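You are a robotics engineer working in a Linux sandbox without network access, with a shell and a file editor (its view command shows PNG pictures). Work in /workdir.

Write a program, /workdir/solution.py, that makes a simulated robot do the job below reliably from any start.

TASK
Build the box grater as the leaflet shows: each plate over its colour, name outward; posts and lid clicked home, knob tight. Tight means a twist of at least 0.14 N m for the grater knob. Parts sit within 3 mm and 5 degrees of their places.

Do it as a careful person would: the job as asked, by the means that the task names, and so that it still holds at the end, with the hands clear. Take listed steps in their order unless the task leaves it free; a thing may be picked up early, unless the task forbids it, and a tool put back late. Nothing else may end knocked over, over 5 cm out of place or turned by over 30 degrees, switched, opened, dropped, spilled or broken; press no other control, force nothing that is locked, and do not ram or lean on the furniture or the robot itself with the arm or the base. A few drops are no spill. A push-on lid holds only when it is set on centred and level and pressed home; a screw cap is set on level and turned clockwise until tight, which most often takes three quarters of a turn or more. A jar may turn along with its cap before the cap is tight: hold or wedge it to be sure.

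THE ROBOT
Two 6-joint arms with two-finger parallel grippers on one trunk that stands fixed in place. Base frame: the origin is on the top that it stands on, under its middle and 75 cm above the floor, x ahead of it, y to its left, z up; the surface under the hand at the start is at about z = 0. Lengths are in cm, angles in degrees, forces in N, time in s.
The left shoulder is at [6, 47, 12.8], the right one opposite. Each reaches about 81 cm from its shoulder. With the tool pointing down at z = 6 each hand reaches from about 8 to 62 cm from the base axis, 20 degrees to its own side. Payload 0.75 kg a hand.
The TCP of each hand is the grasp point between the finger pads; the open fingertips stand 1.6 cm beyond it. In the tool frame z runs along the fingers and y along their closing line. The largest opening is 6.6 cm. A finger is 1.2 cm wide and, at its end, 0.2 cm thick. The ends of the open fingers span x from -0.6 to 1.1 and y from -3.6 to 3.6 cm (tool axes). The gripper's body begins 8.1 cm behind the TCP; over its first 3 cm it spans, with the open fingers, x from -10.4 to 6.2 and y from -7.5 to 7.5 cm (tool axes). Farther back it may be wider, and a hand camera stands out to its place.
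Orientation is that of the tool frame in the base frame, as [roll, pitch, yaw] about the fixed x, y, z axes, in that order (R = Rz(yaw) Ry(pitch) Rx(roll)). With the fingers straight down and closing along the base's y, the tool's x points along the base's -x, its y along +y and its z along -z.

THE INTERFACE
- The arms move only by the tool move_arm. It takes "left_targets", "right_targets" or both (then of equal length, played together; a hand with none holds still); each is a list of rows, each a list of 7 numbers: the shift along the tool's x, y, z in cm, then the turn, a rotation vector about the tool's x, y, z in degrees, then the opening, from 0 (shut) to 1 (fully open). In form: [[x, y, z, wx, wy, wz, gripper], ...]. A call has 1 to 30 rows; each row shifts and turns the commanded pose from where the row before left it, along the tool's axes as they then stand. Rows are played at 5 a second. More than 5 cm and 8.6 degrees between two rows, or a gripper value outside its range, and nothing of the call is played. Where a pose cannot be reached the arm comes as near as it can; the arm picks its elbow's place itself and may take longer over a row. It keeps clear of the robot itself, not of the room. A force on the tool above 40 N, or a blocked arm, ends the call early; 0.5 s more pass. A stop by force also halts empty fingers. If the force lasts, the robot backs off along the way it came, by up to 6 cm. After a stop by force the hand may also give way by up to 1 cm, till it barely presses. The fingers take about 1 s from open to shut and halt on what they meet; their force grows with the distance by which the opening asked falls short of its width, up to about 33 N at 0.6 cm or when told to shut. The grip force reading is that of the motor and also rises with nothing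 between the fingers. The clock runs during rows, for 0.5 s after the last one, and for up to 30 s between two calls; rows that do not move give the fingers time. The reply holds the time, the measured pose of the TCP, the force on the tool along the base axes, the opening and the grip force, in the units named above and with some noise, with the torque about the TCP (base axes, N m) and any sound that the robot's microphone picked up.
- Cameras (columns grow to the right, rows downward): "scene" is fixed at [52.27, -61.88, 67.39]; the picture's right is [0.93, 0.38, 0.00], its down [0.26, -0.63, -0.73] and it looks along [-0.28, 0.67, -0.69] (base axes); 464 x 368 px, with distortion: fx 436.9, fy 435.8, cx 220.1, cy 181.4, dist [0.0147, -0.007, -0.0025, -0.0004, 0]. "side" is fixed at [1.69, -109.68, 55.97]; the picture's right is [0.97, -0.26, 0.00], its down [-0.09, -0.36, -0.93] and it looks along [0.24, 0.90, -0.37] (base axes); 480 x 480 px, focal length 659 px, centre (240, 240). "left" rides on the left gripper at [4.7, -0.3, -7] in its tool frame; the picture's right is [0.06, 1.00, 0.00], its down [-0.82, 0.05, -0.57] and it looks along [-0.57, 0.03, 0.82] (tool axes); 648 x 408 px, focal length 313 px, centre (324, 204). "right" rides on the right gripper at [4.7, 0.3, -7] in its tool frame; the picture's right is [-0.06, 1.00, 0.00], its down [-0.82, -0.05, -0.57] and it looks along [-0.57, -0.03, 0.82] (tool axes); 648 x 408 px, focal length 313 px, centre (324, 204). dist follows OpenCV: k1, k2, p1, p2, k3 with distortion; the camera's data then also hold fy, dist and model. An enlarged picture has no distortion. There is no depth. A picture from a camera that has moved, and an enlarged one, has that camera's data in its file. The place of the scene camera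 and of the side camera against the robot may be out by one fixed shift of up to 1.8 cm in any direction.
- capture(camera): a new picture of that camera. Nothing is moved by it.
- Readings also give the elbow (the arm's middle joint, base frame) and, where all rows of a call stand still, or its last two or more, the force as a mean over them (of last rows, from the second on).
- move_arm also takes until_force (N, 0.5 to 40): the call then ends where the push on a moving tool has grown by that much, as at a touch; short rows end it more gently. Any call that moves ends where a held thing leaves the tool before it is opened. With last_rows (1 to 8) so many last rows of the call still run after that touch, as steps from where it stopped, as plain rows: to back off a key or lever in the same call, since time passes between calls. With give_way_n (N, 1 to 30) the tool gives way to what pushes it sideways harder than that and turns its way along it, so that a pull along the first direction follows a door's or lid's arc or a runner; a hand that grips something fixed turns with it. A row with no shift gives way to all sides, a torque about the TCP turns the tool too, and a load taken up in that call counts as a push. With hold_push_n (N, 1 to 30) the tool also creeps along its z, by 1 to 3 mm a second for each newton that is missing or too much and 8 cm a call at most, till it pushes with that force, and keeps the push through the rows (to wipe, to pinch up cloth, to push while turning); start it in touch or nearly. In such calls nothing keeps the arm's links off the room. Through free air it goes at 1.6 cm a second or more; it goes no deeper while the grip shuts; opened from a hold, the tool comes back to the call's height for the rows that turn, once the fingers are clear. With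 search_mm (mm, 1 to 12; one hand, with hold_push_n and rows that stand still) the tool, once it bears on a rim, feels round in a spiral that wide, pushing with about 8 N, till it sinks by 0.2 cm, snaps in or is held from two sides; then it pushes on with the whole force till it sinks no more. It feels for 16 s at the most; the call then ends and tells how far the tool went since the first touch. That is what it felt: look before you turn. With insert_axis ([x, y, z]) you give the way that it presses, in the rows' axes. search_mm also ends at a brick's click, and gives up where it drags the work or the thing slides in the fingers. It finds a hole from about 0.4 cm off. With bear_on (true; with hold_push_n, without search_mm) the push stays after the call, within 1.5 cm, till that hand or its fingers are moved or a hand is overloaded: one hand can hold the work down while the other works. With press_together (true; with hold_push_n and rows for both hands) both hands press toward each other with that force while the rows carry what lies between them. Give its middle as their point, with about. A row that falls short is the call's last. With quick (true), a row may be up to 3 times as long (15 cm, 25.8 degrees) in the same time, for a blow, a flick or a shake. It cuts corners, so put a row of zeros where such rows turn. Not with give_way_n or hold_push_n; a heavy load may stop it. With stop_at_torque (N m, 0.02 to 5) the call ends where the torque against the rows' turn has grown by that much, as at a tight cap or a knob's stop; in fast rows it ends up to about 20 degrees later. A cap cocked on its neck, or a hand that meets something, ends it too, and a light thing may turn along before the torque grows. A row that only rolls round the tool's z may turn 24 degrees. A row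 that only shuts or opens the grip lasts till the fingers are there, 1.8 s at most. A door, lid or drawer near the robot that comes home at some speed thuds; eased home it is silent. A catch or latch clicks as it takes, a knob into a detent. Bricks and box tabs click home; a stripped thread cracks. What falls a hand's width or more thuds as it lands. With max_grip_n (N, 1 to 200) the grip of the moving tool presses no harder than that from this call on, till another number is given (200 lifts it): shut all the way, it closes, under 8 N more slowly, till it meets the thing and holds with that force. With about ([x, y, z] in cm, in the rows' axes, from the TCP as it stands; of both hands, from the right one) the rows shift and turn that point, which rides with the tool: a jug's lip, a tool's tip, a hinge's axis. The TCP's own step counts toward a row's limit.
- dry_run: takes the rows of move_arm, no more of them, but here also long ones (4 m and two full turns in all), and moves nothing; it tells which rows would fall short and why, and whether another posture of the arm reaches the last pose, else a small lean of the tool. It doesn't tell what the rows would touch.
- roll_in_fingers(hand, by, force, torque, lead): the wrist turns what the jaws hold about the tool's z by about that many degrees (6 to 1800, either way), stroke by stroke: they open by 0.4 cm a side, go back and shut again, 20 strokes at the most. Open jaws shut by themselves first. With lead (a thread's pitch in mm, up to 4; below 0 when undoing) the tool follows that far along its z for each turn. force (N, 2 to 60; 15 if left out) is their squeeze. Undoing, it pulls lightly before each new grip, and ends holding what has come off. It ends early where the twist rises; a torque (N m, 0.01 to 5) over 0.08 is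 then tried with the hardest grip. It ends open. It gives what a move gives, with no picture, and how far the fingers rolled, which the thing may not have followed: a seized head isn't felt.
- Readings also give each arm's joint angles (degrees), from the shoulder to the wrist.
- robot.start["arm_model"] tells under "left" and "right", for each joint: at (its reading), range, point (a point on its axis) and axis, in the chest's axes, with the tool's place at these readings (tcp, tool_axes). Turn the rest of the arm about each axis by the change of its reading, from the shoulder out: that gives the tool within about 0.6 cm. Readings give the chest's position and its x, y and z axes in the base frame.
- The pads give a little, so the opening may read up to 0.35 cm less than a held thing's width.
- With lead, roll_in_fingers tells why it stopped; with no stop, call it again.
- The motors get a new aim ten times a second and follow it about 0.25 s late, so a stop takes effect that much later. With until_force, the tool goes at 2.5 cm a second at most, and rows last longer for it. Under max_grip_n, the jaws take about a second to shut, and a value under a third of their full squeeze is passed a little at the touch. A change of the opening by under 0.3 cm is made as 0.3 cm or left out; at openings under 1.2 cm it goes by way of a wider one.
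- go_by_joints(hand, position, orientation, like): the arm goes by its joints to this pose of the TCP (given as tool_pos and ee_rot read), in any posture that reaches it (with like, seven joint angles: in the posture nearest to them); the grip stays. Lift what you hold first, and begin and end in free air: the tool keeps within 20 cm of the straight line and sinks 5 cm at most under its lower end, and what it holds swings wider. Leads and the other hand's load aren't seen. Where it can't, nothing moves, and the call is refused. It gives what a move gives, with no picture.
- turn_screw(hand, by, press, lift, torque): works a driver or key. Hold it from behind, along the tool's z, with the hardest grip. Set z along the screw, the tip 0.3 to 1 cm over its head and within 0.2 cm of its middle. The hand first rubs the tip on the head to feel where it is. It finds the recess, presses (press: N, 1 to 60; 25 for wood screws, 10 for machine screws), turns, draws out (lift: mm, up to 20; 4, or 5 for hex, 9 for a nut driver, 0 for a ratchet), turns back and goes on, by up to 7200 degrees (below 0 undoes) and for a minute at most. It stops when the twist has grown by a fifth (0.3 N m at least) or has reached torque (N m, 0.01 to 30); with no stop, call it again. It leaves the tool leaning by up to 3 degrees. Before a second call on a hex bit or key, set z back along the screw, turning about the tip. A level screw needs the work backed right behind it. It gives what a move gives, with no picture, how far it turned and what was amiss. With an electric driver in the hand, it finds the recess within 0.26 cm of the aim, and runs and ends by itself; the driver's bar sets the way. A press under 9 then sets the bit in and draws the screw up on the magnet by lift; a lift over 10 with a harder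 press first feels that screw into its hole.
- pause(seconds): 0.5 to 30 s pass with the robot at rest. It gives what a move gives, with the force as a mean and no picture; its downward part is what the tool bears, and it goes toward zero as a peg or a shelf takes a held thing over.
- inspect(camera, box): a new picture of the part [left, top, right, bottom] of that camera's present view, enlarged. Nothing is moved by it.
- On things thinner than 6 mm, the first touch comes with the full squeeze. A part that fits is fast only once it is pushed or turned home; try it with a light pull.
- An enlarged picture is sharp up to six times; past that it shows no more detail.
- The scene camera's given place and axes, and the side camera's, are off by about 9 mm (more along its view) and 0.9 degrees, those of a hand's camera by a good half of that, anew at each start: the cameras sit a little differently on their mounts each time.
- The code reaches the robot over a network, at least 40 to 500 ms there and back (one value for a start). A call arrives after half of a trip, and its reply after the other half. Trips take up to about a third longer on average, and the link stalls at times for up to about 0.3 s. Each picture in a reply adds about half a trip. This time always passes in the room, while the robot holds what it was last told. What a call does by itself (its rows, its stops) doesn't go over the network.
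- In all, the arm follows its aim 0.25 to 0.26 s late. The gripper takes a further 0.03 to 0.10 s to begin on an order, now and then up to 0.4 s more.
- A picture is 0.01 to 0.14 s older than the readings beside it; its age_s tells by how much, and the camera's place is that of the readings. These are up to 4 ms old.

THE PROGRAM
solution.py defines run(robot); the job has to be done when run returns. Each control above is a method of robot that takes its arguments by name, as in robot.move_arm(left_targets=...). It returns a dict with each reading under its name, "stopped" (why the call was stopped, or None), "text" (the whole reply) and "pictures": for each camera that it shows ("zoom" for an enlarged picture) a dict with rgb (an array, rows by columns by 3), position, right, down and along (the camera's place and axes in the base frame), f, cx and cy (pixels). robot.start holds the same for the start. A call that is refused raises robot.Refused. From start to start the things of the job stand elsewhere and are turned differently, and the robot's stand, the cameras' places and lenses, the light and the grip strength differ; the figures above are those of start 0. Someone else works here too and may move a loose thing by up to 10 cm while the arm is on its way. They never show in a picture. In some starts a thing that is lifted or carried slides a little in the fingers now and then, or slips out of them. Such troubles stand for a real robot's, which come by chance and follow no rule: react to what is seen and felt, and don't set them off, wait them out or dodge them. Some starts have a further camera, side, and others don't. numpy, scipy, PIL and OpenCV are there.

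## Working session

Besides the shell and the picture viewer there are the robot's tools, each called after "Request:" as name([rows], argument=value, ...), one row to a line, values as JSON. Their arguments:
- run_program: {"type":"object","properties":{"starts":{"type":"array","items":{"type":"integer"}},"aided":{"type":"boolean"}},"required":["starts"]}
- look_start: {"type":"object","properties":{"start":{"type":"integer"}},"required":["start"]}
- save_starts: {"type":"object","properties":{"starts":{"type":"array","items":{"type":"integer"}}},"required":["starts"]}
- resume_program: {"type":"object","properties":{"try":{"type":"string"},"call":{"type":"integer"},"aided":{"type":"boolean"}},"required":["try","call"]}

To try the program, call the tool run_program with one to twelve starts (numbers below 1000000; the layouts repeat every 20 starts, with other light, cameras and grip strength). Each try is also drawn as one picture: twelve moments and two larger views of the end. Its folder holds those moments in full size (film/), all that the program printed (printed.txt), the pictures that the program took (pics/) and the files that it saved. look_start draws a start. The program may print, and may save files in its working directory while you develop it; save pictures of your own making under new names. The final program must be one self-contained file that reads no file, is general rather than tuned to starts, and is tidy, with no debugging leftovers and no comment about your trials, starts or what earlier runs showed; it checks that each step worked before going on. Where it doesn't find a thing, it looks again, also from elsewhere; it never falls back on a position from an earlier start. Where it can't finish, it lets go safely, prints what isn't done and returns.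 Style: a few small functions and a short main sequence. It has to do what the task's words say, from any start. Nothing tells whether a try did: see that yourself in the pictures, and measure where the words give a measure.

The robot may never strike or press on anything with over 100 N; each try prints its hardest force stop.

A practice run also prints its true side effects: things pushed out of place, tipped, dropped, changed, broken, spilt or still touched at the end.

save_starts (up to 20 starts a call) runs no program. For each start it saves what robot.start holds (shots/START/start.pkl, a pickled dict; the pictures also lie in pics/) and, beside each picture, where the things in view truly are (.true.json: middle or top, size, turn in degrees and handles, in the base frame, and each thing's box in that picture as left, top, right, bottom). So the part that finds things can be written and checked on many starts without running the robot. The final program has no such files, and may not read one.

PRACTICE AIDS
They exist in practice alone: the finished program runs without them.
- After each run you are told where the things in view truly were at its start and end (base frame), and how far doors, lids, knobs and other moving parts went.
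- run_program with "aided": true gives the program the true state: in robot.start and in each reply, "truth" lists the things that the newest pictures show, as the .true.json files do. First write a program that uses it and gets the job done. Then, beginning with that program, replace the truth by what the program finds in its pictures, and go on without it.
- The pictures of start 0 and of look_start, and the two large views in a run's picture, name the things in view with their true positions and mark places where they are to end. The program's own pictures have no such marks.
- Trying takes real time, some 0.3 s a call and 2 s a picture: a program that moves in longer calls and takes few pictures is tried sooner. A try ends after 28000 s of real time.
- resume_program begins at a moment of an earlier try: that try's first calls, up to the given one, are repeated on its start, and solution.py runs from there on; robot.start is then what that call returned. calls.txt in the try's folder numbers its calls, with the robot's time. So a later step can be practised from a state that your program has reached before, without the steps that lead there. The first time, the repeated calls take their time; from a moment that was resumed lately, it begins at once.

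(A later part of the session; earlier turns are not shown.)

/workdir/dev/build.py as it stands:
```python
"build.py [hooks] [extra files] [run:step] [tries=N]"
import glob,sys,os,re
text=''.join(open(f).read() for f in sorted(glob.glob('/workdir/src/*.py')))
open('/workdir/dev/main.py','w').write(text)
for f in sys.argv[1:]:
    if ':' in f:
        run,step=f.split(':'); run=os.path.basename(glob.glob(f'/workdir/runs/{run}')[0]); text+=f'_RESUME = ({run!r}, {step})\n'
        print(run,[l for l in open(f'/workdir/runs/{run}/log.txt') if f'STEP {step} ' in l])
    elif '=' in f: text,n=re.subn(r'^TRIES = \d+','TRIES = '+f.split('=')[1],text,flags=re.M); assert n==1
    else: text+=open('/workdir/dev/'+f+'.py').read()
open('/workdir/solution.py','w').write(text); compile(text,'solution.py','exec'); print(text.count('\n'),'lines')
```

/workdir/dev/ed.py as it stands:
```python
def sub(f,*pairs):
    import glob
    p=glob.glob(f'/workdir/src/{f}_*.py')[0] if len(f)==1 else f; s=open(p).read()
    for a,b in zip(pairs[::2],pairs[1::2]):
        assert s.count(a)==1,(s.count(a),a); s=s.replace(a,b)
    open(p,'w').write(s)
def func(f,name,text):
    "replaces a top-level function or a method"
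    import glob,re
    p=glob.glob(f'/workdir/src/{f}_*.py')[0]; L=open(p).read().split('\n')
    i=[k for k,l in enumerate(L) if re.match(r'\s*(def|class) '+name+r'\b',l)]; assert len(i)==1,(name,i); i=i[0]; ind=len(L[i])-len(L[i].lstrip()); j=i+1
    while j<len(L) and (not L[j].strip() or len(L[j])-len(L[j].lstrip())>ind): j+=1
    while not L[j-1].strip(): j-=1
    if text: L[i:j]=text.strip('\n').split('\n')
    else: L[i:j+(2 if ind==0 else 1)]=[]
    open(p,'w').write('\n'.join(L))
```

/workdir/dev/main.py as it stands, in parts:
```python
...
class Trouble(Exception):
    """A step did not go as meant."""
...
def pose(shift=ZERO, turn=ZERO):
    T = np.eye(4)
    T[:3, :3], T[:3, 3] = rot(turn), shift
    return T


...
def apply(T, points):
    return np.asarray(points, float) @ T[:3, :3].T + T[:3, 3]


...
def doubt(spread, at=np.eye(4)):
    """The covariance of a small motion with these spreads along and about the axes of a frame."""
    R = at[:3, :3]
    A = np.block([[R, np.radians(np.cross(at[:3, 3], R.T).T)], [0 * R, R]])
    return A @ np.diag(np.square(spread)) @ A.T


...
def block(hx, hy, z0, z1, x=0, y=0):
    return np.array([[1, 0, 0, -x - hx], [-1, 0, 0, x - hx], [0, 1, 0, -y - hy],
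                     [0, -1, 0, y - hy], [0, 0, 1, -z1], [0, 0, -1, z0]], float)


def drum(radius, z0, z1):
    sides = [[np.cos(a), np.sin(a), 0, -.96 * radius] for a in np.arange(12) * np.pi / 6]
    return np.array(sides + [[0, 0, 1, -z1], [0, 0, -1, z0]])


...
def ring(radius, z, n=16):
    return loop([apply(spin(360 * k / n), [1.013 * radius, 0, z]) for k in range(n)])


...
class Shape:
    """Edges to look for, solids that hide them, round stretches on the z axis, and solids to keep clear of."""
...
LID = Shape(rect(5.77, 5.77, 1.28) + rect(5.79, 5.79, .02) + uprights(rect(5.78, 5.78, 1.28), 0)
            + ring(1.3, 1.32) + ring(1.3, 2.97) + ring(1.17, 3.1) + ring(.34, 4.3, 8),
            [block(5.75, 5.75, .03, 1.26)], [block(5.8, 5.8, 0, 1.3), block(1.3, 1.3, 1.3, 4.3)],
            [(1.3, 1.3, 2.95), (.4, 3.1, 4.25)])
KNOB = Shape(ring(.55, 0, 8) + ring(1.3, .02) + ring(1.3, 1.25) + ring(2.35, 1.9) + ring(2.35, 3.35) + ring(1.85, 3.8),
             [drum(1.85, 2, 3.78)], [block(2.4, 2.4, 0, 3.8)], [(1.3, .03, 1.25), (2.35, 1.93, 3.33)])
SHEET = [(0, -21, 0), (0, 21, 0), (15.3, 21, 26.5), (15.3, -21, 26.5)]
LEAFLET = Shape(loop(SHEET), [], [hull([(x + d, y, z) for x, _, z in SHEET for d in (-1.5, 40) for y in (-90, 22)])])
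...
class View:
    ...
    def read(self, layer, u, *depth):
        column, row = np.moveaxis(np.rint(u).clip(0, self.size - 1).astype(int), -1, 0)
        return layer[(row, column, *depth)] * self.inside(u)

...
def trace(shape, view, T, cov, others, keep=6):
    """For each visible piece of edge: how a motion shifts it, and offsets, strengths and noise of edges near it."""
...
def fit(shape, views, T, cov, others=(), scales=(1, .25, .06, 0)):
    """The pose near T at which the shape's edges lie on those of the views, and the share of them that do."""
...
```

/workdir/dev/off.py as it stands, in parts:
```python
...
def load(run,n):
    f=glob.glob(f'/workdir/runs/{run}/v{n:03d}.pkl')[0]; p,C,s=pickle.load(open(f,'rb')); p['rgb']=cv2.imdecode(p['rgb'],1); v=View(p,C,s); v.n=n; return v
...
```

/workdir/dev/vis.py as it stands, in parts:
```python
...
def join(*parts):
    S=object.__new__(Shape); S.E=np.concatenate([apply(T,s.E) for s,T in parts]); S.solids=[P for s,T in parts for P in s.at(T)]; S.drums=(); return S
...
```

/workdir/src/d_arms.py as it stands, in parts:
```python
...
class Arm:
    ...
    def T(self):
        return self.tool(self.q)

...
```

```bash
cd /workdir && cat > dev/t29.py <<'EOF'
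import re,glob,sys
for f in sorted(glob.glob('/workdir/runs/0[56]*_start*/log.txt')):
    if int(f.split('/')[3][:3])<int(sys.argv[1]): continue
    t=open(f).read()
    if 'STEP 13' not in t: continue
    s=[];last=False
    for r in t.split('STEP 13')[1].split('\n'):
        if ' push' in r:
            n=re.findall(r'-?\d+\.\d*',r.split('push')[1]); s.append(('T' if float(n[6])==0 else 'P')+f"({n[0]},{n[1]},{n[7]})")
        elif 'confirm' in r and last:
            n=re.findall(r'-?\d+\.\d*',r.split(']',2)[2]); s.append(f"C({n[0]},{n[1]},{n[2]};{n[6]};z{n[-1]})")
        elif 'TROUBLE' in r and s: s.append('!'+r.split('Trouble(')[-1][5:25].strip())
        last=' push' in r
    if s: print(f.split('/')[3],' '.join(s))
EOF
python3 dev/t29.py 57; cd dev; python3 off.py 2 063_start153:73 74 75 75r
```

```text
057_start19 T(0.03,-0.12,20.64) P(0.06,-0.12,20.64) C(-0.14,0.49,-0.01;0.96;z20.62)
057_start2 T(0.14,-0.22,20.71) P(0.15,-0.23,20.7) C(-0.44,0.31,-0.04;0.96;z20.65)Traceback (most recent call last):
  File "/workdir/dev/t29.py", line 9, in <module>
    n=re.findall(r'-?\d+\.\d*',r.split('push')[1]); s.append(('T' if float(n[6])==0 else 'P')+f"({n[0]},{n[1]},{n[7]})")
                                                                           ~^^^
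IndexError: list index out of range
```

View /workdir/dev/m1.png

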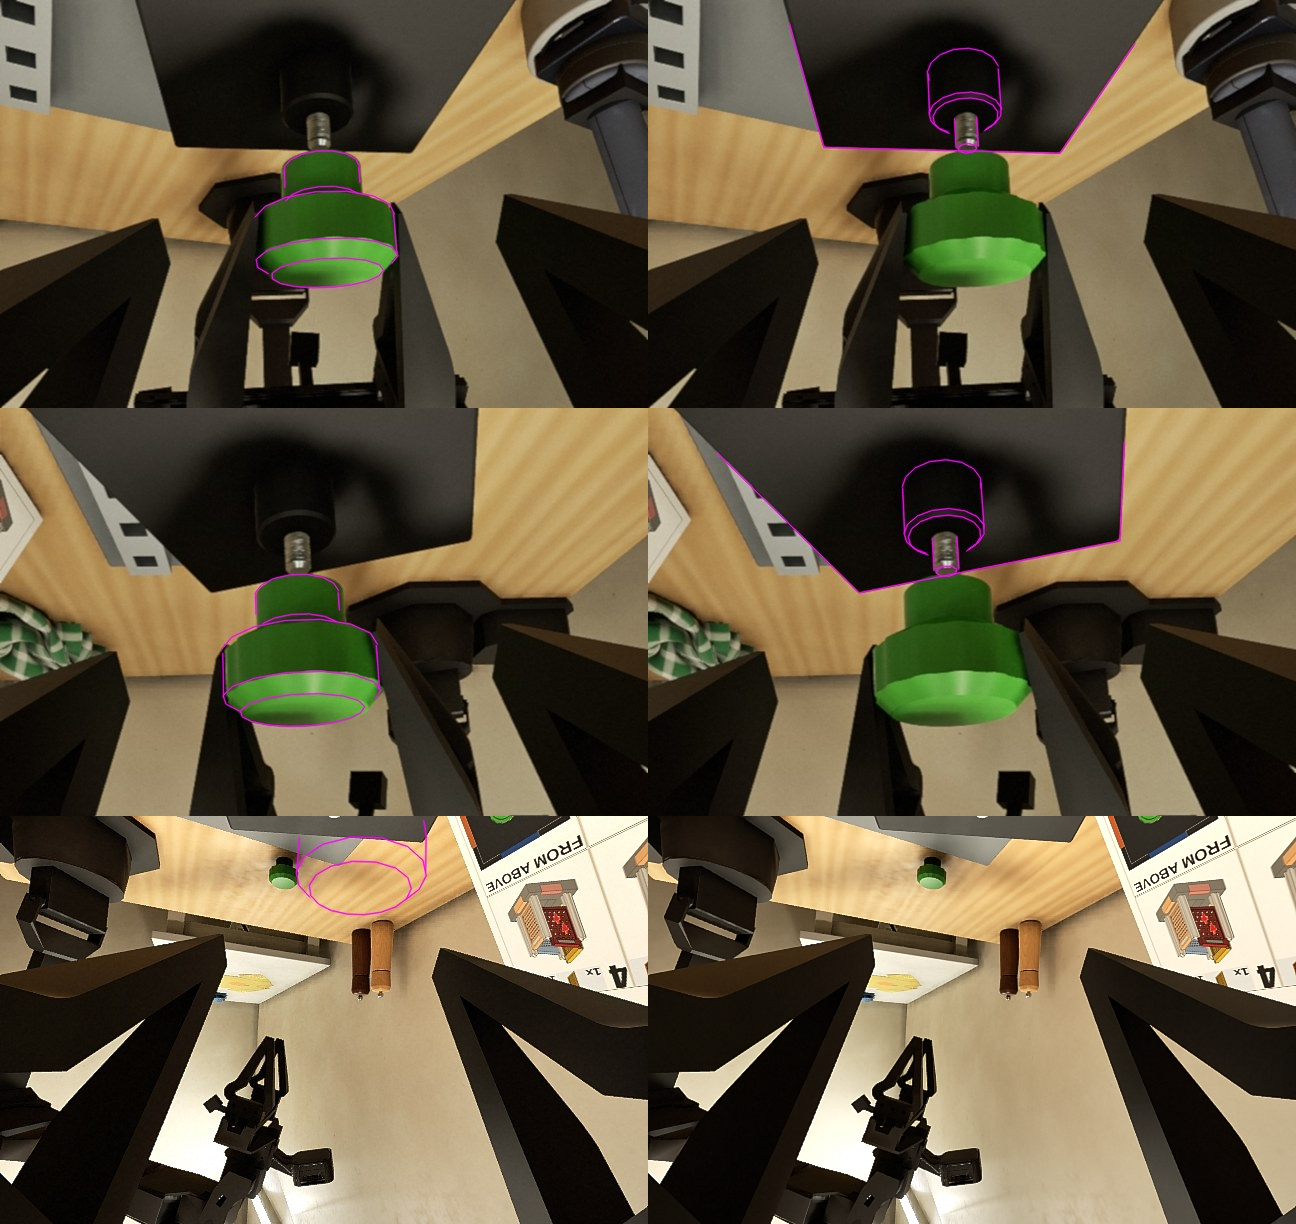

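```bash
cd /workdir && sed -i "s/if ' push' in r:/if '  push [' in r:/; s/last=' push' in r/last='  push [' in r/" dev/t29.py && python3 dev/t29.py 57;  awk '/STEP 13/,0' runs/063_start178/log.txt | grep -v "roll\|guide" | cut -c1-150 | head -40
```

```text
057_start19 T(0.03,-0.12,20.64) P(0.06,-0.12,20.64) C(-0.14,0.49,-0.01;0.96;z20.62)
057_start2 T(0.14,-0.22,20.71) P(0.15,-0.23,20.7) C(-0.44,0.31,-0.04;0.96;z20.65)
057_start6 T(0.13,0.06,20.6) P(0.13,0.06,20.6) C(-0.37,-0.3,0.01;0.98;z20.61)
059_start79 T(-0.04,-0.07,20.63) P(-0.04,-0.11,20.62) C(-0.03,0.45,-0.02;0.94;z20.59)
059_start81 T(0.06,-0.13,20.63) P(0.05,-0.14,20.63) C(-0.18,0.72,0.06;1.0;z20.68)
059_start82 T(0.01,-0.14,20.64) P(0.01,-0.17,20.63) C(-0.,0.06,0.1;0.95;z20.73)
059_start83 T(-0.08,-0.11,20.59) P(-0.06,-0.13,20.57) C(-0.07,0.48,0.03;0.96;z20.6)
059_start85 T(0.06,-0.11,20.57) P(0.06,-0.11,20.57) C(-0.31,0.46,-0.;1.0;z20.57)
061_start102 T(0.11,-0.02,20.52) P(0.11,-0.03,20.52) !ot')
061_start104 T(-0.07,0.14,20.63) P(-0.07,0.14,20.62) C(-0.07,-0.43,-0.08;0.98;z20.54)
061_start114 T(0.02,0.09,20.57) P(0.01,0.08,20.57) C(-0.31,-0.22,0.05;0.96;z20.62)
061_start117 T(-0.07,0.04,20.69) P(-0.08,0.03,20.69) !ot') !ot')
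061_start118 T(-0.03,-0.07,20.6) P(-0.03,-0.08,20.59) !ot')
061_start119 T(0.11,0.18,20.65) P(0.1,0.18,20.65) C(-0.1,-0.61,-0.01;0.98;z20.63) !ot')
062_start121 T(0.03,0.1,20.69) P(-0.01,0.13,20.67) C(-0.43,-0.54,-0.03;0.94;z20.63)
062_start122 T(-0.11,-0.05,20.59) P(-0.15,-0.07,20.58) C(0.42,0.25,-0.;0.98;z20.57)
062_start126 T(-0.12,-0.03,20.83) T(-0.11,-0.13,20.89) T(-0.09,0.01,20.5) P(-0.09,-0.01,20.51) C(0.14,0.45,0.02;1.0;z20.52)
062_start127 T(-0.04,-0.13,20.56) P(-0.02,-0.13,20.56) C(0.23,0.47,0.04;1.0;z20.59)
062_start128 T(-0.01,-0.2,20.61) P(-0.02,-0.11,20.62) C(-0.35,-0.34,-0.06;0.98;z20.56)
062_start129 T(-0.16,-0.08,20.65) P(-0.16,-0.08,20.64) C(0.03,0.46,0.17;1.0;z20.8)
063_start153 T(-0.15,-0.11,20.75) T(-0.24,-0.08,20.73) T(-0.07,-0.5,20.72) P(-0.05,-0.51,20.72) C(1.36,-0.34,0.21;0.47;z20.92) !knob is not where it T(-0.09,-0.16,20.68) P(-0.09,-0.17,20.67) C(-0.04,0.42,-0.05;0.98;z20.61)
063_start157 T(-0.07,-0.19,20.7) P(-0.05,-0.19,20.7) C(0.32,0.47,-0.05;0.98;z20.64)
063_start159 T(0.01,0.2,20.76) T(0.06,0.07,20.49) P(0.04,0.09,20.49) C(0.22,-0.44,0.15;0.98;z20.64)
063_start162 T(0.09,-0.13,20.61) P(0.11,-0.12,20.6) C(-0.16,0.28,0.;0.96;z20.6)
063_start164 T(-0.04,0.06,20.58) P(-0.05,0.05,20.57) C(0.31,-0.15,0.05;0.98;z20.62)
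063_start174 T(-0.1,0.07,20.59) P(-0.1,0.08,20.59) C(0.18,-0.3,0.01;1.0;z20.59)
063_start176 T(-0.06,-0.08,20.7) P(-0.08,-0.08,20.7) C(0.5,0.26,-0.08;0.98;z20.61)
063_start178 T(-0.01,-0.09,21.2) T(-0.02,-0.1,21.22) T(-0.06,-0.14,21.22) !knob does not go in' T(-0.02,-0.18,20.6) P(-0.01,-0.18,20.59) C(0.12,0.63,0.21;0.96;z20.79)
063_start192 T(-0.08,-0.15,20.58) P(-0.09,-0.15,20.59) C(0.33,0.47,0.12;0.98;z20.7)
063_start195 T(-0.18,-0.08,20.73) P(-0.16,-0.07,20.73) C(0.4,0.49,-0.06;0.94;z20.66)
063_start200 T(-0.13,-0.25,20.83) T(-0.05,-0.23,20.81) T(0.04,-0.28,20.81) !knob does not go in' T(-0.12,-0.24,20.65) P(-0.11,-0.23,20.64) C(0.44,0.54,-0.03;0.96;z20.6)
063_start206 T(0.09,0.16,20.6) P(0.08,0.16,20.61) C(-0.26,-0.39,0.01;1.0;z20.61)
[306 706s] STEP 13 install knob
[306 706s]  take knob left z [ 0.   -0.7  -0.71] x [ 0.    0.71 -0.7 ]
[309 712s]   fit confirm knob [74] [ 0.26 -0.06 -0.22 -0.14 -0.18  0.  ] 1.0 49 at [39.75 24.99  0.13]
[313 720s]   gap 4.62 grip 32.8
[316 728s]   fit measure knob [75] [ 0.06 -0.02 -0.12  0.02  0.2   0.01] 1.0 52 at [ 30.96 -12.11  23.75]
[316 728s]   held [ 0.07  0.07  0.1   0.13  0.02 -0.14]
[319 735s]   fit watch grater [76] [-0.01 -0.14 -0.01 -0.38 -0.12  0.06] 0.93 72 at [ 30.67 -12.11  -0.01]
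[321 742s]   fit watch grater [77] [-0.11  0.11  0.03 -0.22  0.42 -0.09] 0.96 67 at [ 30.57 -11.86   0.03]
[321 742s]   fit align knob [76, 77] [-0.16 -0.47 -0.06  0.25  1.41 -0.  ] 0.6 94 at [ 30.48 -12.43  21.69]
[321 742s]   fit align knob [76, 77] [ 0.18 -0.74  0.07  0.19  0.83  0.03] 0.65 98 at [ 30.82 -12.71  21.82]
[321 742s]   fit align knob [76, 77] [ 0.2   0.07 -0.05 15.09  0.72  0.1 ] 0.66 97 at [ 30.84 -12.73  21.83]
[321 742s]   fit align knob [76, 77] [  0.18  -1.51   0.41 -14.74   0.8   -0.08] 0.63 98 at [ 30.82 -12.7   21.82]
[321 742s]   fit align knob [76, 77] [-0.07 -0.37 -1.79 -4.83  1.03 -0.03] 0.4 113 at [ 30.55 -14.75  20.88]
[321 742s]   fit align knob [76, 77] [-0.31 -0.72 -0.36 -0.83 -0.59 -0.04] 0.41 74 at [ 30.34 -10.79  21.44]
[321 742s]   held [-0.6   0.24  0.49  0.57  0.09 -0.44]
[327 754s]   push [-0.01 -0.09  0.95 -0.72  0.    0.04] 0.0 z 21.2
[331 760s]   push [-0.02 -0.1   0.97 -0.95 -0.33  0.29] 0.0 z 21.22
[335 766s]   push [-0.06 -0.14  0.97 -1.14 -0.24  0.  ] 0.0 z 21.22
[336 768s] TROUBLE install knob Trouble('the knob does not go in')
[338 770s]   fit measure knob [78] [-0.21  0.74 -0.09 -0.16 -0.34 -0.13] 0.96 52 at [ 30.4  -11.33  23.64]
[338 770s]   fit measure knob [78] [-0.2   0.76 -0.09 -0.18 -0.59 -0.68] 0.96 54 at [ 30.4  -11.31  23.65]
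[338 770s]   fit measure knob [78] [-0.2   1.58 -0.02 14.77 -0.48 -0.4 ] 0.96 54 at [ 30.4  -11.32  23.65]
[338 770s]   fit measure knob [78] [-0.15 -0.35 -0.18 -7.7   0.64 -0.48] 0.8 55 at [ 30.46 -11.53  23.34]
[338 770s]   fit measure knob [78] [-0.01  0.3  -1.45 -4.42 -0.38 -0.27] 0.45 40 at [ 30.56 -13.95  23.19]
[338 770s]   fit measure knob [78] [ 0.01  0.39 -0.37  2.17  0.72  0.16] 0.73 64 at [30.61 -9.87 23.57]
[338 770s]   held [ 0.59 -0.22 -0.47 -0.15 -0.16  0.33]
[341 777s]   fit watch grater [79] [ 0.01 -0.01  0.01 -0.43 -0.17  0.08] 0.9 69 at [ 30.69 -12.11   0.01]
[343 783s]   fit watch grater [80] [-0.1   0.28 -0.   -0.22  0.43 -0.18] 0.97 68 at [ 30.58 -11.82  -0.  ]
[343 783s]   fit align knob [79, 80] [-0.08 -0.6  -0.11 -0.42  1.13 -0.01] 0.78 98 at [ 30.45 -12.69  21.75]
[343 783s]   fit align knob [79, 80] [-0.09 -0.58 -0.1  -0.07  1.17 -0.  ] 0.76 96 at [ 30.44 -12.68  21.76]
[343 783s]   fit align knob [79, 80] [-0.09  0.28 -0.2  14.47  1.32  0.18] 0.8 98 at [ 30.44 -12.7   21.74]
[343 783s]   fit align knob [79, 80] [ -0.09  -1.42   0.2  -15.36   1.19  -0.19] 0.78 97 at [ 30.44 -12.69  21.75]
[343 783s]   fit align knob [79, 80] [-0.11 -0.26 -0.7  -1.43  0.2  -0.03] 0.54 111 at [ 30.4  -14.24  21.88]
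[343 783s]   fit align knob [79, 80] [ 0.04 -1.04 -0.13 -4.3  -1.3  -0.05] 0.53 78 at [ 30.58 -11.32  21.57]
[343 783s]   held [-0.33 -0.02  0.48  0.8  -0.42 -0.8 ]
[348 794s]   push [-0.02 -0.18  0.35 -0.52  0.58  0.21] 0.0 z 20.6
[349 795s]   push [-0.01 -0.18  0.44 -0.62  0.59  0.3 ] -4.0 z 20.59
[353 800s]   fit confirm knob [81] [ 0.12  0.63  0.21  0.46 -0.66 -0.  ] 0.96 50 at [ 30.8  -11.66  20.79]
[353 800s]   poke left [30.7  -7.62 17.95] z [-0.16 -0.93 -0.34]
[361 821s]   fit confirm knob [82] [ 0.04 -0.35 -0.13  0.01 -0.01  0.  ] 0.95 42 at [ 30.84 -12.01  20.67]
```

```bash
cd /workdir && awk '/STEP 13/,0' runs/063_start200/log.txt | grep "watch\|align\|held\|push" | cut -c1-150 | head -14; cd dev; python3 off.py 2 063_start178:76 77 79 80
```

```text
[296 667s]   held [ 0.11 -0.07 -0.03  0.18  0.48 -0.18]
[299 674s]   fit watch grater [71] [ 0.12 -0.19 -0.08 -0.45 -0.33  0.32] 0.93 70 at [ 30.66 -11.82  -0.08]
[301 681s]   fit watch grater [72] [-0.12 -0.1  -0.04 -0.42  0.38  0.06] 0.96 68 at [ 30.42 -11.73  -0.04]
[301 681s]   fit align knob [71, 72] [-0.24 -0.4   0.3   1.37 -1.66  0.  ] 0.83 89 at [ 30.89 -11.96  22.16]
[301 681s]   fit align knob [71, 72] [-0.25 -0.4   0.3   1.42 -1.62 -0.02] 0.82 89 at [ 30.89 -11.97  22.16]
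[301 681s]   fit align knob [71, 72] [  0.33  -0.08   0.31   8.47 -14.     0.1 ] 0.8 90 at [ 30.9  -12.04  22.17]
[301 681s]   fit align knob [71, 72] [-0.95 -0.85  0.52 -6.78 12.1  -0.06] 0.78 91 at [ 30.93 -12.1   22.17]
[301 681s]   fit align knob [71, 72] [-0.23 -0.45 -0.19 -0.3   0.08 -0.03] 0.56 98 at [ 30.95 -13.57  22.26]
[301 681s]   fit align knob [71, 72] [-1.33 -0.99  0.75 -8.47 14.02 -0.08] 0.62 82 at [ 30.86 -11.84  22.16]
[301 681s]   held [-0.57  0.25  0.17  0.26  2.12 -0.25]
[306 692s]   push [-0.13 -0.25  0.58 -0.58  0.8   0.24] 0.0 z 20.83
[311 699s]   push [-0.05 -0.23  0.56 -0.69  0.75  0.19] 0.0 z 20.81
[321 715s]   push [ 0.04 -0.28  0.56 -0.56  0.58  0.53] 0.0 z 20.81
[324 718s]   held [ 0.56 -0.23 -0.14  0.04 -1.3   0.03]
```

View /workdir/dev/m1.png

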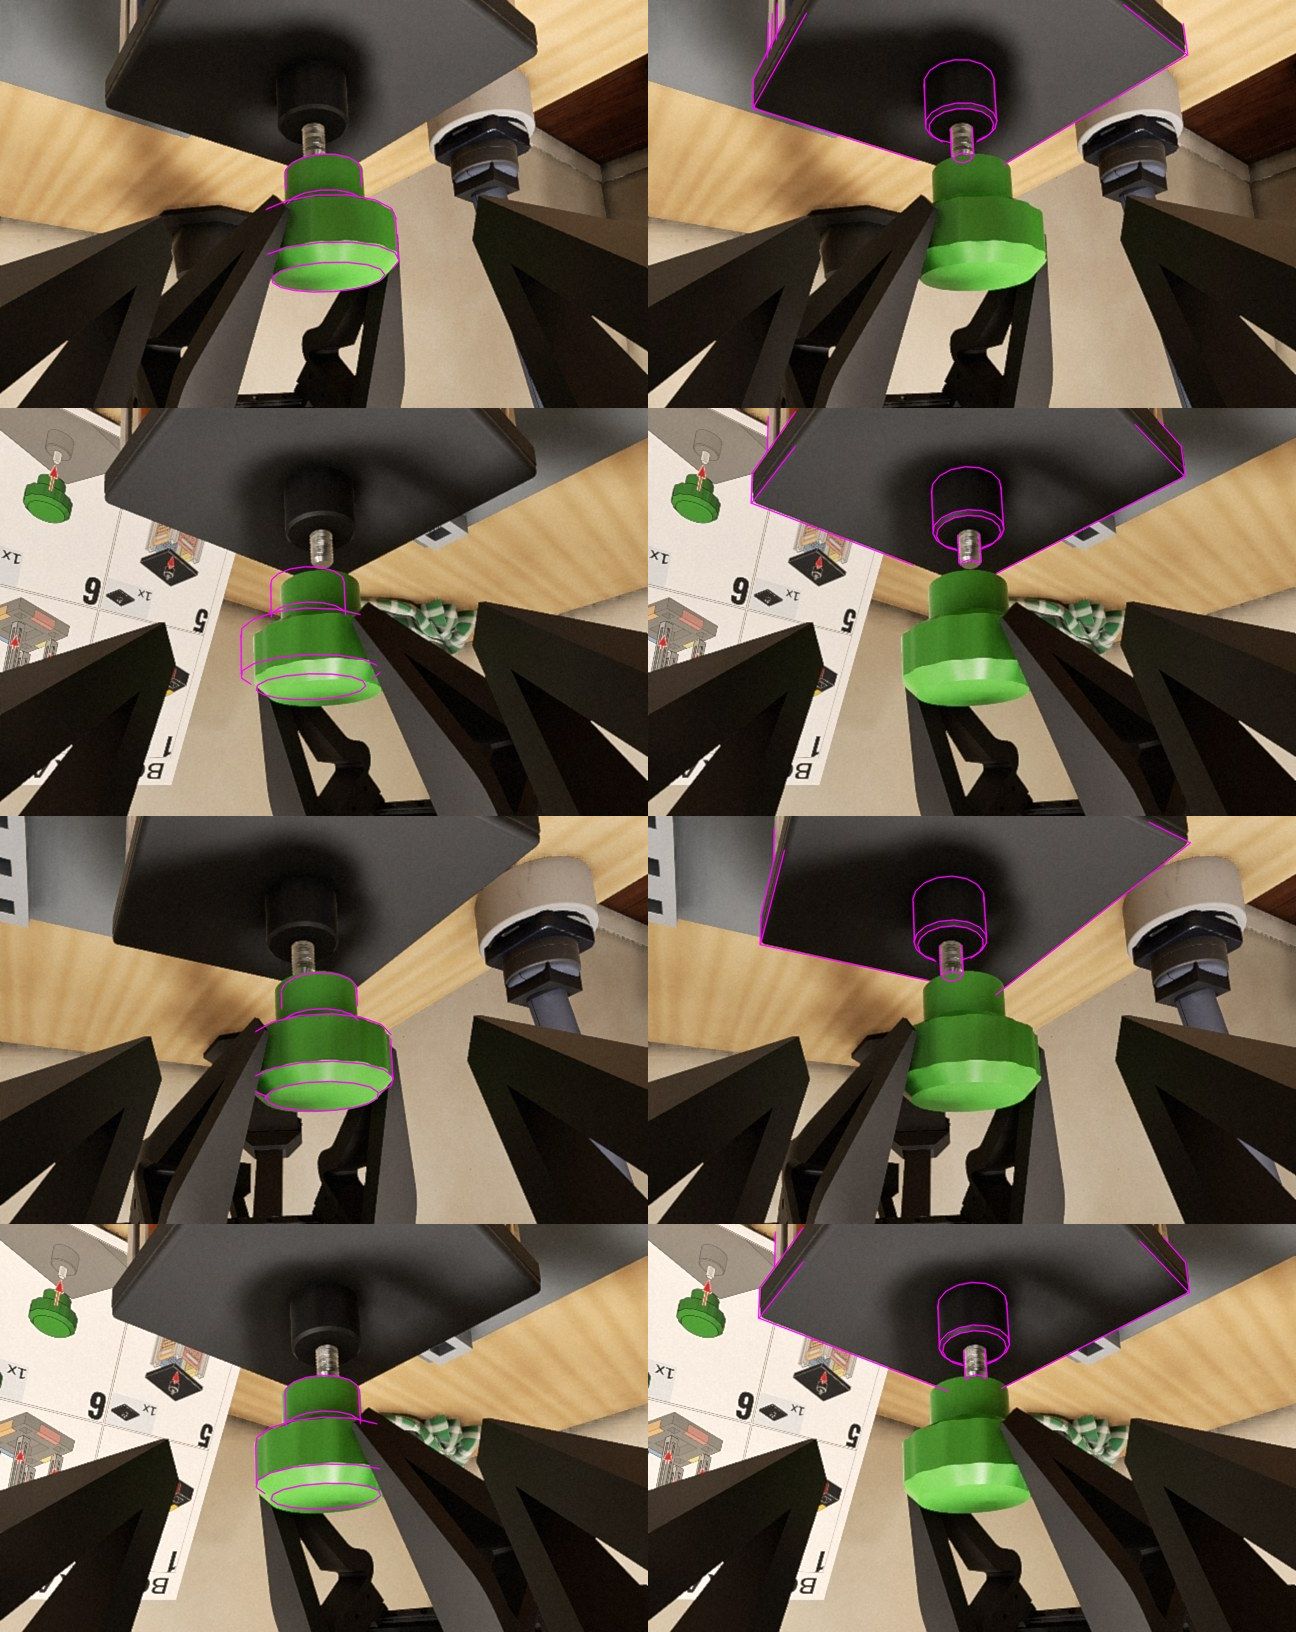

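```bash
cd /workdir/dev && cat > t30.py <<'EOF'
from off import *
import re
for f in sorted(glob.glob('/workdir/runs/06[23]_start*/h*.pkl')):
    vs,AT,held,spread,screens,name=pickle.load(open(f,'rb'))
    if name!=sys.argv[1] or len(vs)<2: continue
    run=f.split('/')[3]; views=[]
    for n,C in vs:
        v=load(run,n); v.C0=v.C; v.C=C; views.append(v)
    shape={'knob':KNOB,'lid':LID}[name]; mid=np.array([0,0,1.0])
    T0=AT@held; cov=doubt([.4,.4,.4,1.5,1.5,.01],pose([0,0,3]))
    both=fit(shape,views,T0,cov,screens)
    singles=[fit(shape,[v],both.T,cov,screens) for v in views]
    # rays
    eyes=[v.C[:3,3] for v in views]; P=[apply(s.T,mid) for s in singles]; d=[(p-e)/norm(p-e) for p,e in zip(P,eyes)]
    n=np.cross(*d); n/=norm(n); n*=np.sign(n[2]); gap=(P[1]-P[0])@n
    t=np.linalg.lstsq(np.c_[d[0],-d[1]],P[1]-P[0],rcond=None)[0]; X=(P[0]+t[0]*d[0]+P[1]+t[1]*d[1])/2
    print(run,[v.n for v in views],'shares',round(both.share,2),[round(s.share,2) for s in singles],'gap %.2f'%gap,'depth',t,'both-X',apply(both.T,mid)-X,'tilts',[s.T[:2,2]*57.3 for s in singles],'elev',[round(np.degrees(np.arcsin(-x[2]))) for x in d], 'L' if eyes[0][1]>P[0][1] else 'R')
EOF
python3 t30.py knob
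```

```text
062_start121 [93, 94] shares 0.73 [np.float64(0.96), np.float64(0.96)] gap 0.10 depth [0.38 0.54] both-X [-0.08  0.04  0.01] tilts [array([ 0.79, -0.83]), array([-0.18, -0.76])] elev [23, 23] R
062_start122 [96, 97] shares 0.94 [np.float64(1.0), np.float64(0.98)] gap 0.02 depth [0.29 0.34] both-X [0.01 0.13 0.06] tilts [array([0.24, 0.54]), array([0.22, 0.66])] elev [24, 23] L
062_start126 [81, 82] shares 0.82 [np.float64(0.92), np.float64(0.9)] gap 0.03 depth [0.4  0.34] both-X [-0.02 -0.08  0.05] tilts [array([ 0.53, -0.5 ]), array([-0.8 , -0.17])] elev [22, 23] R
062_start127 [94, 95] shares 0.82 [np.float64(0.91), np.float64(0.94)] gap -0.01 depth [0.44 0.34] both-X [ 0.07 -0.1   0.07] tilts [array([ 1.09, -0.77]), array([-0.14, -0.64])] elev [23, 23] R
062_start128 [76, 77] shares 0.81 [np.float64(0.94), np.float64(0.96)] gap 0.05 depth [0.37 0.45] both-X [-0.16  0.08  0.01] tilts [array([ 0.66, -0.66]), array([-0.39, -0.49])] elev [24, 24] R
062_start129 [72, 73] shares 0.86 [np.float64(0.98), np.float64(0.98)] gap 0.04 depth [0.44 0.4 ] both-X [-0.01 -0.17  0.09] tilts [array([ 0.36, -0.67]), array([-0.32, -0.44])] elev [23, 23] R
063_start153 [73, 74] shares 0.87 [np.float64(0.96), np.float64(0.91)] gap 0.03 depth [0.34 0.32] both-X [ 0.06 -0.15  0.08] tilts [array([ 0.47, -0.69]), array([-0.07, -0.65])] elev [23, 23] R
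063_start153 [98, 99] shares 0.91 [np.float64(1.0), np.float64(0.93)] gap 0.04 depth [0.41 0.29] both-X [-0.02  0.06  0.05] tilts [array([-0.07,  0.25]), array([-1.23,  0.22])] elev [23, 22] L
063_start157 [82, 83] shares 0.85 [np.float64(0.96), np.float64(0.98)] gap 0.05 depth [0.38 0.45] both-X [ 0.06 -0.14  0.08] tilts [array([ 0.69, -0.79]), array([-0.02, -1.04])] elev [23, 22] R
063_start159 [73, 74] shares 0.9 [np.float64(0.96), np.float64(0.92)] gap 0.03 depth [0.37 0.17] both-X [-0.04 -0.05  0.03] tilts [array([ 0.21, -0.65]), array([-0.99, -0.65])] elev [24, 12] R
063_start162 [76, 77] shares 0.88 [np.float64(1.0), np.float64(0.93)] gap 0.01 depth [0.42 0.3 ] both-X [0.02 0.07 0.06] tilts [array([0.48, 0.6 ]), array([-0.59,  0.68])] elev [23, 23] L
063_start164 [78, 79] shares 0.91 [np.float64(1.0), np.float64(0.96)] gap 0.01 depth [0.51 0.35] both-X [-0.01  0.12  0.06] tilts [array([-0.1 ,  0.32]), array([-0.62,  0.14])] elev [24, 23] L
063_start174 [73, 74] shares 0.87 [np.float64(0.91), np.float64(0.98)] gap 0.00 depth [0.47 0.33] both-X [0.01 0.11 0.08] tilts [array([1.43, 0.74]), array([0.6 , 0.53])] elev [23, 22] L
063_start176 [71, 72] shares 0.81 [np.float64(0.96), np.float64(0.91)] gap 0.06 depth [0.29 0.32] both-X [ 0.03 -0.04  0.05] tilts [array([ 0.34, -0.72]), array([-0.98, -0.67])] elev [23, 22] R
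063_start178 [76, 77] shares 0.65 [np.float64(0.91), np.float64(0.96)] gap 0.33 depth [0.31 0.51] both-X [ 0.2  -0.32 -0.  ] tilts [array([ 0.71, -0.28]), array([-0.56, -0.35])] elev [23, 22] R
063_start178 [79, 80] shares 0.81 [np.float64(0.9), np.float64(0.91)] gap 0.04 depth [0.42 0.43] both-X [-0.1  -0.07  0.  ] tilts [array([ 0.65, -0.43]), array([-0.57, -0.25])] elev [24, 23] R
063_start192 [76, 77] shares 0.85 [np.float64(1.0), np.float64(0.9)] gap 0.02 depth [0.33 0.29] both-X [ 0.02 -0.11  0.06] tilts [array([ 0.83, -0.91]), array([-0.3 , -0.83])] elev [23, 23] R
063_start195 [71, 72] shares 0.77 [np.float64(0.98), np.float64(0.96)] gap 0.10 depth [0.49 0.38] both-X [ 0.   -0.13  0.11] tilts [array([ 0.67, -1.02]), array([ 0.02, -1.16])] elev [24, 23] R
063_start200 [71, 72] shares 0.8 [np.float64(0.96), np.float64(0.92)] gap 0.10 depth [0.33 0.36] both-X [-0.06 -0.06 -0.01] tilts [array([ 0.87, -1.16]), array([-0.91, -0.49])] elev [22, 22] R
063_start200 [74, 75] shares 0.87 [np.float64(0.96), np.float64(0.98)] gap 0.02 depth [0.34 0.38] both-X [ 0.05 -0.16  0.07] tilts [array([ 0.86, -0.76]), array([-0.41, -0.51])] elev [21, 21] R
063_start206 [73, 74] shares 0.83 [np.float64(0.94), np.float64(0.91)] gap 0.01 depth [0.34 0.36] both-X [ 0.03 -0.14  0.07] tilts [array([ 0.17, -0.69]), array([-0.66, -0.67])] elev [23, 24] R
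```

```bash
cd /workdir/dev && python3 - <<'EOF'
import json,glob
f=sorted(glob.glob('/workdir/shots/0/**/*.true.json',recursive=True))[0]
d=json.load(open(f))
for t in (d if isinstance(d,list) else d.get('things',d)): print(str(t)[:260])
EOF
cat > t31.py <<'EOF'
from off import *
from multiprocessing import Pool
cases=[]
for f in sorted(glob.glob('/workdir/runs/06[23]_start*/h*.pkl')):
    vs,AT,held,spread,screens,name=pickle.load(open(f,'rb'))
    if name!='knob' or len(vs)<2 or ('178' in f and vs[0][0]==76): continue
    run=f.split('/')[3]; views=[]
    for n,C in vs:
        v=load(run,n); v.C=C; views.append(v)
    cases.append([views,fit(KNOB,views,AT@held,doubt([.4,.4,.4,1.5,1.5,.01],pose([0,0,3])),screens).T,screens])
def mk(p):
    rb,zb,R,z1,z2,rt,zt,Rf,rf=p
    return Shape(ring(.55, 0, 8) + ring(rb, .02) + ring(rb, zb) + ring(R, z1) + ring(R, z2) + ring(rt, zt),
             [drum(1.85, 2, zt-.02)], [block(2.4, 2.4, 0, 3.8)], [(rf, .03, zb), (Rf, z1+.03, z2-.02)])
def one(a):
    k,p=a; views,T,screens=cases[k]; s=mk(p)
    F=fit(s,views,T,doubt([.2,.2,.2,1,1,.01],pose([0,0,2])),screens,scales=(.4,.06,0))
    J,peak,st,noise=map(np.concatenate,zip(*[trace(s,v,F.T,np.zeros((6,6)),screens) for v in views]))
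    return (st*np.exp(-.5*(peak/noise[:,None])**2)).max(1).mean(),F.share
if __name__=='__main__':
    cv2.setNumThreads(1); P=Pool(8)
    def sc(p): return np.mean(P.map(one,[(k,p) for k in range(len(cases))]),0)
    p=np.array([1.3,1.25,2.35,1.9,3.35,1.85,3.8,2.35,1.3]); best=sc(p); print(best)
    for step in (.05,.03,.03,.015):
        for i in range(9):
            if i==6: continue
            for d in (step,-step):
                moved_=False
                while True:
                    q=p.copy(); q[i]+=d; s=sc(q)
                    if s[0]>best[0]: p,best,moved_=q,s,True
                    else: break
                if moved_: break
        print(step,p.round(3).tolist(),best.round(3).tolist(),flush=True)
EOF
nproc; OMP_NUM_THREADS=1 OPENBLAS_NUM_THREADS=1 timeout 560 python3 t31.py
```

```text
{'name': 'grater base', 'centre': [31.0, -12.0, 1.5], 'size': [13.2, 13.2, 3.0], 'yaw': -90.0, 'tilt': 0, 'foot_top_z': [0.0, 3.0], 'box': [0, 0, 186, 83]}
{'name': 'coarse grating plate', 'centre': [37.2, -29.6, 7.3], 'size': [7.9, 1.2, 13.0], 'yaw': -90.0, 'tilt': 3, 'foot_top_z': [0.8, 13.9]}
{'name': 'medium grating plate', 'centre': [25.2, -29.6, 7.3], 'size': [7.9, 1.2, 13.0], 'yaw': -90.0, 'tilt': 3, 'foot_top_z': [0.8, 13.9]}
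{'name': 'fine grating plate', 'centre': [43.2, -29.6, 7.3], 'size': [7.9, 1.2, 13.0], 'yaw': -90.0, 'tilt': 3, 'foot_top_z': [0.8, 13.9]}
{'name': 'zest grating plate', 'centre': [31.2, -29.6, 7.3], 'size': [7.9, 1.2, 13.0], 'yaw': -90.0, 'tilt': 3, 'foot_top_z': [0.8, 13.9]}
{'name': 'grooved post', 'centre': [43.6, 16.3, 8.8], 'size': [1.8, 1.8, 16.0], 'yaw': -89.0, 'tilt': 0, 'foot_top_z': [0.8, 16.8], 'box': [410, 155, 514, 264]}
{'name': 'grooved post', 'centre': [43.7, 11.3, 8.8], 'size': [1.8, 1.8, 16.0], 'yaw': -89.0, 'tilt': 0, 'foot_top_z': [0.8, 16.8], 'box': [359, 153, 430, 283]}
{'name': 'grooved post', 'centre': [43.8, 6.3, 8.8], 'size': [1.8, 1.8, 16.0], 'yaw': -89.0, 'tilt': 0, 'foot_top_z': [0.8, 16.8], 'box': [307, 151, 343, 282]}
{'name': 'grooved post', 'centre': [43.9, 1.3, 8.8], 'size': [1.8, 1.8, 16.0], 'yaw': -89.0, 'tilt': 0, 'foot_top_z': [0.8, 16.8], 'box': [218, 149, 274, 282]}
{'name': 'grater lid', 'centre': [31.6, 9.8, 3.0], 'size': [11.6, 11.6, 4.3], 'yaw': -3.0, 'tilt': 0, 'foot_top_z': [0.8, 5.1], 'box': [292, 0, 456, 100]}
{'name': 'grater knob', 'centre': [35.6, 26.7, 1.9], 'size': [4.8, 4.8, 3.8], 'yaw': 64.0, 'tilt': 0, 'foot_top_z': [0.0, 3.9], 'box': [527, 56, 599, 118]}
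{'name': 'grater frame board', 'centre': [35.2, 8.6, 1.4], 'size': [24.0, 26.0, 2.8], 'yaw': -89.0, 'tilt': 0, 'foot_top_z': [0.0, 2.8], 'box': [200, 0, 509, 193]}
{'name': 'grater plate board', 'centre': [34.5, -33.6, 1.4], 'size': [24.0, 26.0, 2.8], 'yaw': -90.0, 'tilt': 0, 'foot_top_z': [0.0, 2.8], 'box': [0, 103, 30, 169]}
{'name': 'grater leaflet', 'centre': [61.0, -13.1, 13.3], 'size': [42.0, 19.3, 26.5], 'yaw': -91.0, 'tilt': 0, 'foot_top_z': [0.0, 26.5], 'box': [0, 208, 326, 408]}
2
[0.43 0.84]
0.05 [1.4, 1.3, 2.35, 1.9, 3.3, 1.9, 3.8, 2.4, 1.4] [0.571, 0.925]
0.03 [1.4, 1.3, 2.38, 1.9, 3.3, 1.93, 3.8, 2.4, 1.37] [0.6, 0.934]
0.03 [1.4, 1.3, 2.38, 1.9, 3.3, 1.93, 3.8, 2.4, 1.37] [0.6, 0.934]
0.015 [1.415, 1.3, 2.395, 1.9, 3.3, 1.93, 3.8, 2.4, 1.385] [0.605, 0.937]
```

```bash
cd /workdir/dev && cat > e65.py <<'EOF'
from ed import *
sub('b', """KNOB = Shape(ring(.55, 0, 8) + ring(1.3, .02) + ring(1.3, 1.25) + ring(2.35, 1.9) + ring(2.35, 3.35) + ring(1.85, 3.8),
             [drum(1.85, 2, 3.78)], [block(2.4, 2.4, 0, 3.8)], [(1.3, .03, 1.25), (2.35, 1.93, 3.33)])
""", """KNOB = Shape(ring(.55, 0, 8) + ring(1.4, .02) + ring(1.4, 1.3) + ring(2.39, 1.9) + ring(2.39, 3.3) + ring(1.93, 3.8),
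             [drum(1.85, 2, 3.78)], [block(2.4, 2.4, 0, 3.8)], [(1.39, .03, 1.3), (2.4, 1.93, 3.28)])
""")
EOF
python3 e65.py; python3 build.py hooks; sed -i "s/shape={'knob':KNOB,'lid':LID}\[name\]/shape={'knob':KNOB,'lid':LID,'post':POST}.get(name,PLATE)/; s/if name!=sys.argv\[1\]/if sys.argv[1] not in name/; s/\[round(s.share,2) for s in singles\]/np.array([s.share for s in singles])/" t30.py; python3 t30.py knob | cut -c1-120; python3 t30.py lid | cut -c1-190
```

```text
1608 lines
062_start121 [93, 94] shares 0.83 [0.98 0.96] gap 0.09 depth [0.08 0.31] both-X [-0.   -0.    0.01] tilts [array([ 0.44,
062_start122 [96, 97] shares 0.98 [0.98 0.98] gap 0.01 depth [0.   0.12] both-X [-0.    0.01  0.01] tilts [array([0.23, 
062_start126 [81, 82] shares 0.93 [0.92 0.95] gap 0.03 depth [0.13 0.17] both-X [ 0.01 -0.03  0.02] tilts [array([ 0.04,
062_start127 [94, 95] shares 0.94 [0.96 0.94] gap 0.00 depth [0.13 0.07] both-X [-0.   -0.01  0.01] tilts [array([ 0.78,
062_start128 [76, 77] shares 0.94 [0.96 0.98] gap 0.05 depth [0.1  0.18] both-X [ 0.01 -0.03  0.02] tilts [array([0.52, 
062_start129 [72, 73] shares 0.99 [0.95 1.  ] gap 0.04 depth [0.11 0.09] both-X [ 0.   -0.02  0.02] tilts [array([ 0.22,
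063_start153 [73, 74] shares 0.91 [0.96 0.91] gap 0.04 depth [0.07 0.06] both-X [ 0.   -0.03  0.01] tilts [array([ 0.27,
063_start153 [98, 99] shares 1.0 [1.   0.96] gap 0.03 depth [0.22 0.11] both-X [-0.02  0.03  0.02] tilts [array([-0.45, 
063_start157 [82, 83] shares 0.93 [0.94 0.98] gap 0.04 depth [0.11 0.16] both-X [ 0.   -0.03  0.02] tilts [array([ 0.38,
063_start159 [73, 74] shares 0.94 [0.96 0.94] gap 0.01 depth [ 0.11 -0.03] both-X [ 0.01 -0.01  0.01] tilts [array([ 0. 
063_start162 [76, 77] shares 0.97 [0.98 0.96] gap 0.02 depth [0.39 0.07] both-X [-0.03  0.08  0.04] tilts [array([ 0.  ,
063_start164 [78, 79] shares 0.98 [1.   0.96] gap 0.02 depth [0.18 0.02] both-X [-0.01  0.01  0.01] tilts [array([ 0.09,
063_start174 [73, 74] shares 0.98 [0.95 1.  ] gap 0.01 depth [0.32 0.07] both-X [-0.02  0.07  0.04] tilts [array([ 1.19,
063_start176 [71, 72] shares 0.94 [1.   0.96] gap 0.06 depth [0.06 0.12] both-X [-0.01 -0.    0.01] tilts [array([ 0.32,
063_start178 [76, 77] shares 0.71 [0.93 0.96] gap 0.34 depth [0.02 0.21] both-X [-0.05 -0.03 -0.17] tilts [array([0.55, 
063_start178 [79, 80] shares 0.94 [0.98 0.96] gap 0.06 depth [0.1 0.1] both-X [-0.   -0.01  0.01] tilts [array([0.3 , 0.
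063_start192 [76, 77] shares 0.94 [0.96 0.94] gap 0.02 depth [0.08 0.1 ] both-X [ 0.   -0.01  0.01] tilts [array([ 0.66,
063_start195 [71, 72] shares 0.9 [0.98 0.96] gap 0.09 depth [0.19 0.11] both-X [-0.01 -0.    0.03] tilts [array([ 0.59, 
063_start200 [71, 72] shares 0.85 [0.93 0.95] gap 0.10 depth [0.01 0.15] both-X [-0.01  0.01 -0.02] tilts [array([ 0.44,
063_start200 [74, 75] shares 0.92 [0.94 0.95] gap 0.03 depth [0.07 0.11] both-X [-0.   -0.01  0.01] tilts [array([ 0.26,
063_start206 [73, 74] shares 0.93 [0.96 0.91] gap 0.02 depth [0.1  0.16] both-X [ 0.01 -0.03  0.02] tilts [array([-0.01,
062_start121 [83, 84] shares 0.8 [0.86 0.88] gap -0.05 depth [-0.05  0.26] both-X [ 0.   -0.06  0.01] tilts [array([ 1.53, -4.23]), array([ 1.14, -4.08])] elev [34, 34] R
062_start122 [79, 80] shares 0.84 [0.92 0.9 ] gap 0.13 depth [-0.07  0.08] both-X [-0.01  0.02 -0.06] tilts [array([-0.45,  0.31]), array([-0.06, -1.6 ])] elev [34, 34] R
062_start126 [76, 77] shares 0.85 [0.92 0.98] gap -0.16 depth [0.02 0.09] both-X [ 0.04 -0.08 -0.12] tilts [array([ 0.7 , -1.74]), array([ 0.22, -1.23])] elev [34, 34] R
062_start127 [89, 90] shares 0.73 [0.87 0.89] gap 0.35 depth [-0.14  0.35] both-X [-0.02 -0.1  -0.17] tilts [array([-0.1 , -0.42]), array([ 1.37, -2.09])] elev [34, 34] R
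062_start128 [71, 72] shares 0.91 [0.94 0.9 ] gap 0.05 depth [0.09 0.13] both-X [ 0.   -0.03  0.03] tilts [array([-0.34, -0.55]), array([ 0.55, -0.75])] elev [35, 34] R
062_start129 [67, 68] shares 0.86 [0.89 0.85] gap -0.10 depth [0.04 0.15] both-X [-0.01 -0.03 -0.  ] tilts [array([-0.1 , -1.01]), array([0.45, 0.13])] elev [35, 36] R
063_start153 [68, 69] shares 0.88 [0.91 0.9 ] gap -0.06 depth [0.04 0.17] both-X [ 0.04 -0.12  0.07] tilts [array([ 0.78, -1.04]), array([ 1.94, -2.08])] elev [35, 35] R
063_start157 [72, 73] shares 0.83 [0.81 0.85] gap -0.13 depth [-0.28  0.21] both-X [ 0.02  0.05 -0.06] tilts [array([-0.57, -1.18]), array([-1.56, -1.89])] elev [35, 35] R
063_start159 [68, 69] shares 0.94 [0.97 0.95] gap 0.04 depth [0.05 0.17] both-X [ 0.   -0.01  0.01] tilts [array([-0.52, -0.35]), array([0.12, 0.54])] elev [35, 34] R
063_start162 [69, 70] shares 0.89 [0.96 0.93] gap 0.04 depth [-0.16 -0.22] both-X [-0.03 -0.   -0.  ] tilts [array([-0.35, -0.01]), array([ 0.68, -1.44])] elev [33, 34] R
063_start164 [71, 72] shares 0.76 [0.82 0.83] gap -0.24 depth [0.03 0.26] both-X [-0.04  0.09  0.02] tilts [array([-0.68, -2.93]), array([-0.39,  1.46])] elev [34, 35] R
063_start174 [66, 67] shares 0.9 [0.95 0.98] gap 0.07 depth [-0.13  0.15] both-X [-0.02 -0.01  0.04] tilts [array([-0.85, -0.15]), array([ 0.66, -1.37])] elev [35, 34] R
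063_start176 [66, 67] shares 0.81 [0.94 0.99] gap 0.26 depth [-0.11  0.29] both-X [-0.05 -0.11 -0.04] tilts [array([0.44, 0.06]), array([ 0.61, -0.7 ])] elev [35, 34] R
063_start178 [71, 72] shares 0.92 [0.94 0.98] gap 0.08 depth [0.07 0.22] both-X [ 0.01 -0.02  0.01] tilts [array([-0.59, -0.07]), array([ 0.21, -0.09])] elev [35, 35] R
063_start192 [68, 69] shares 0.73 [0.8  0.83] gap 0.14 depth [0.53 0.61] both-X [ 0.05 -0.12  0.04] tilts [array([-1.25, -0.54]), array([-0.31,  1.09])] elev [36, 36] R
063_start192 [71, 72] shares 0.81 [0.96 0.87] gap 0.16 depth [-0.14 -0.05] both-X [ 0.02 -0.02 -0.08] tilts [array([ 0.2 , -1.55]), array([-0.32, -2.03])] elev [36, 14] R
063_start195 [66, 67] shares 0.77 [0.81 0.81] gap -0.14 depth [0.16 0.46] both-X [0.03 0.09 0.02] tilts [array([-0.8 , -2.39]), array([-0.09,  0.57])] elev [35, 34] R
063_start200 [66, 67] shares 0.86 [0.86 0.98] gap -0.01 depth [-0.12  0.1 ] both-X [-0.04 -0.05  0.04] tilts [array([ 0.23, -1.74]), array([ 0.53, -2.69])] elev [34, 34] R
063_start206 [68, 69] shares 0.85 [0.95 0.91] gap 0.27 depth [0.03 0.23] both-X [-0.04 -0.09 -0.1 ] tilts [array([0.09, 0.09]), array([ 0.89, -2.91])] elev [34, 35] R
```

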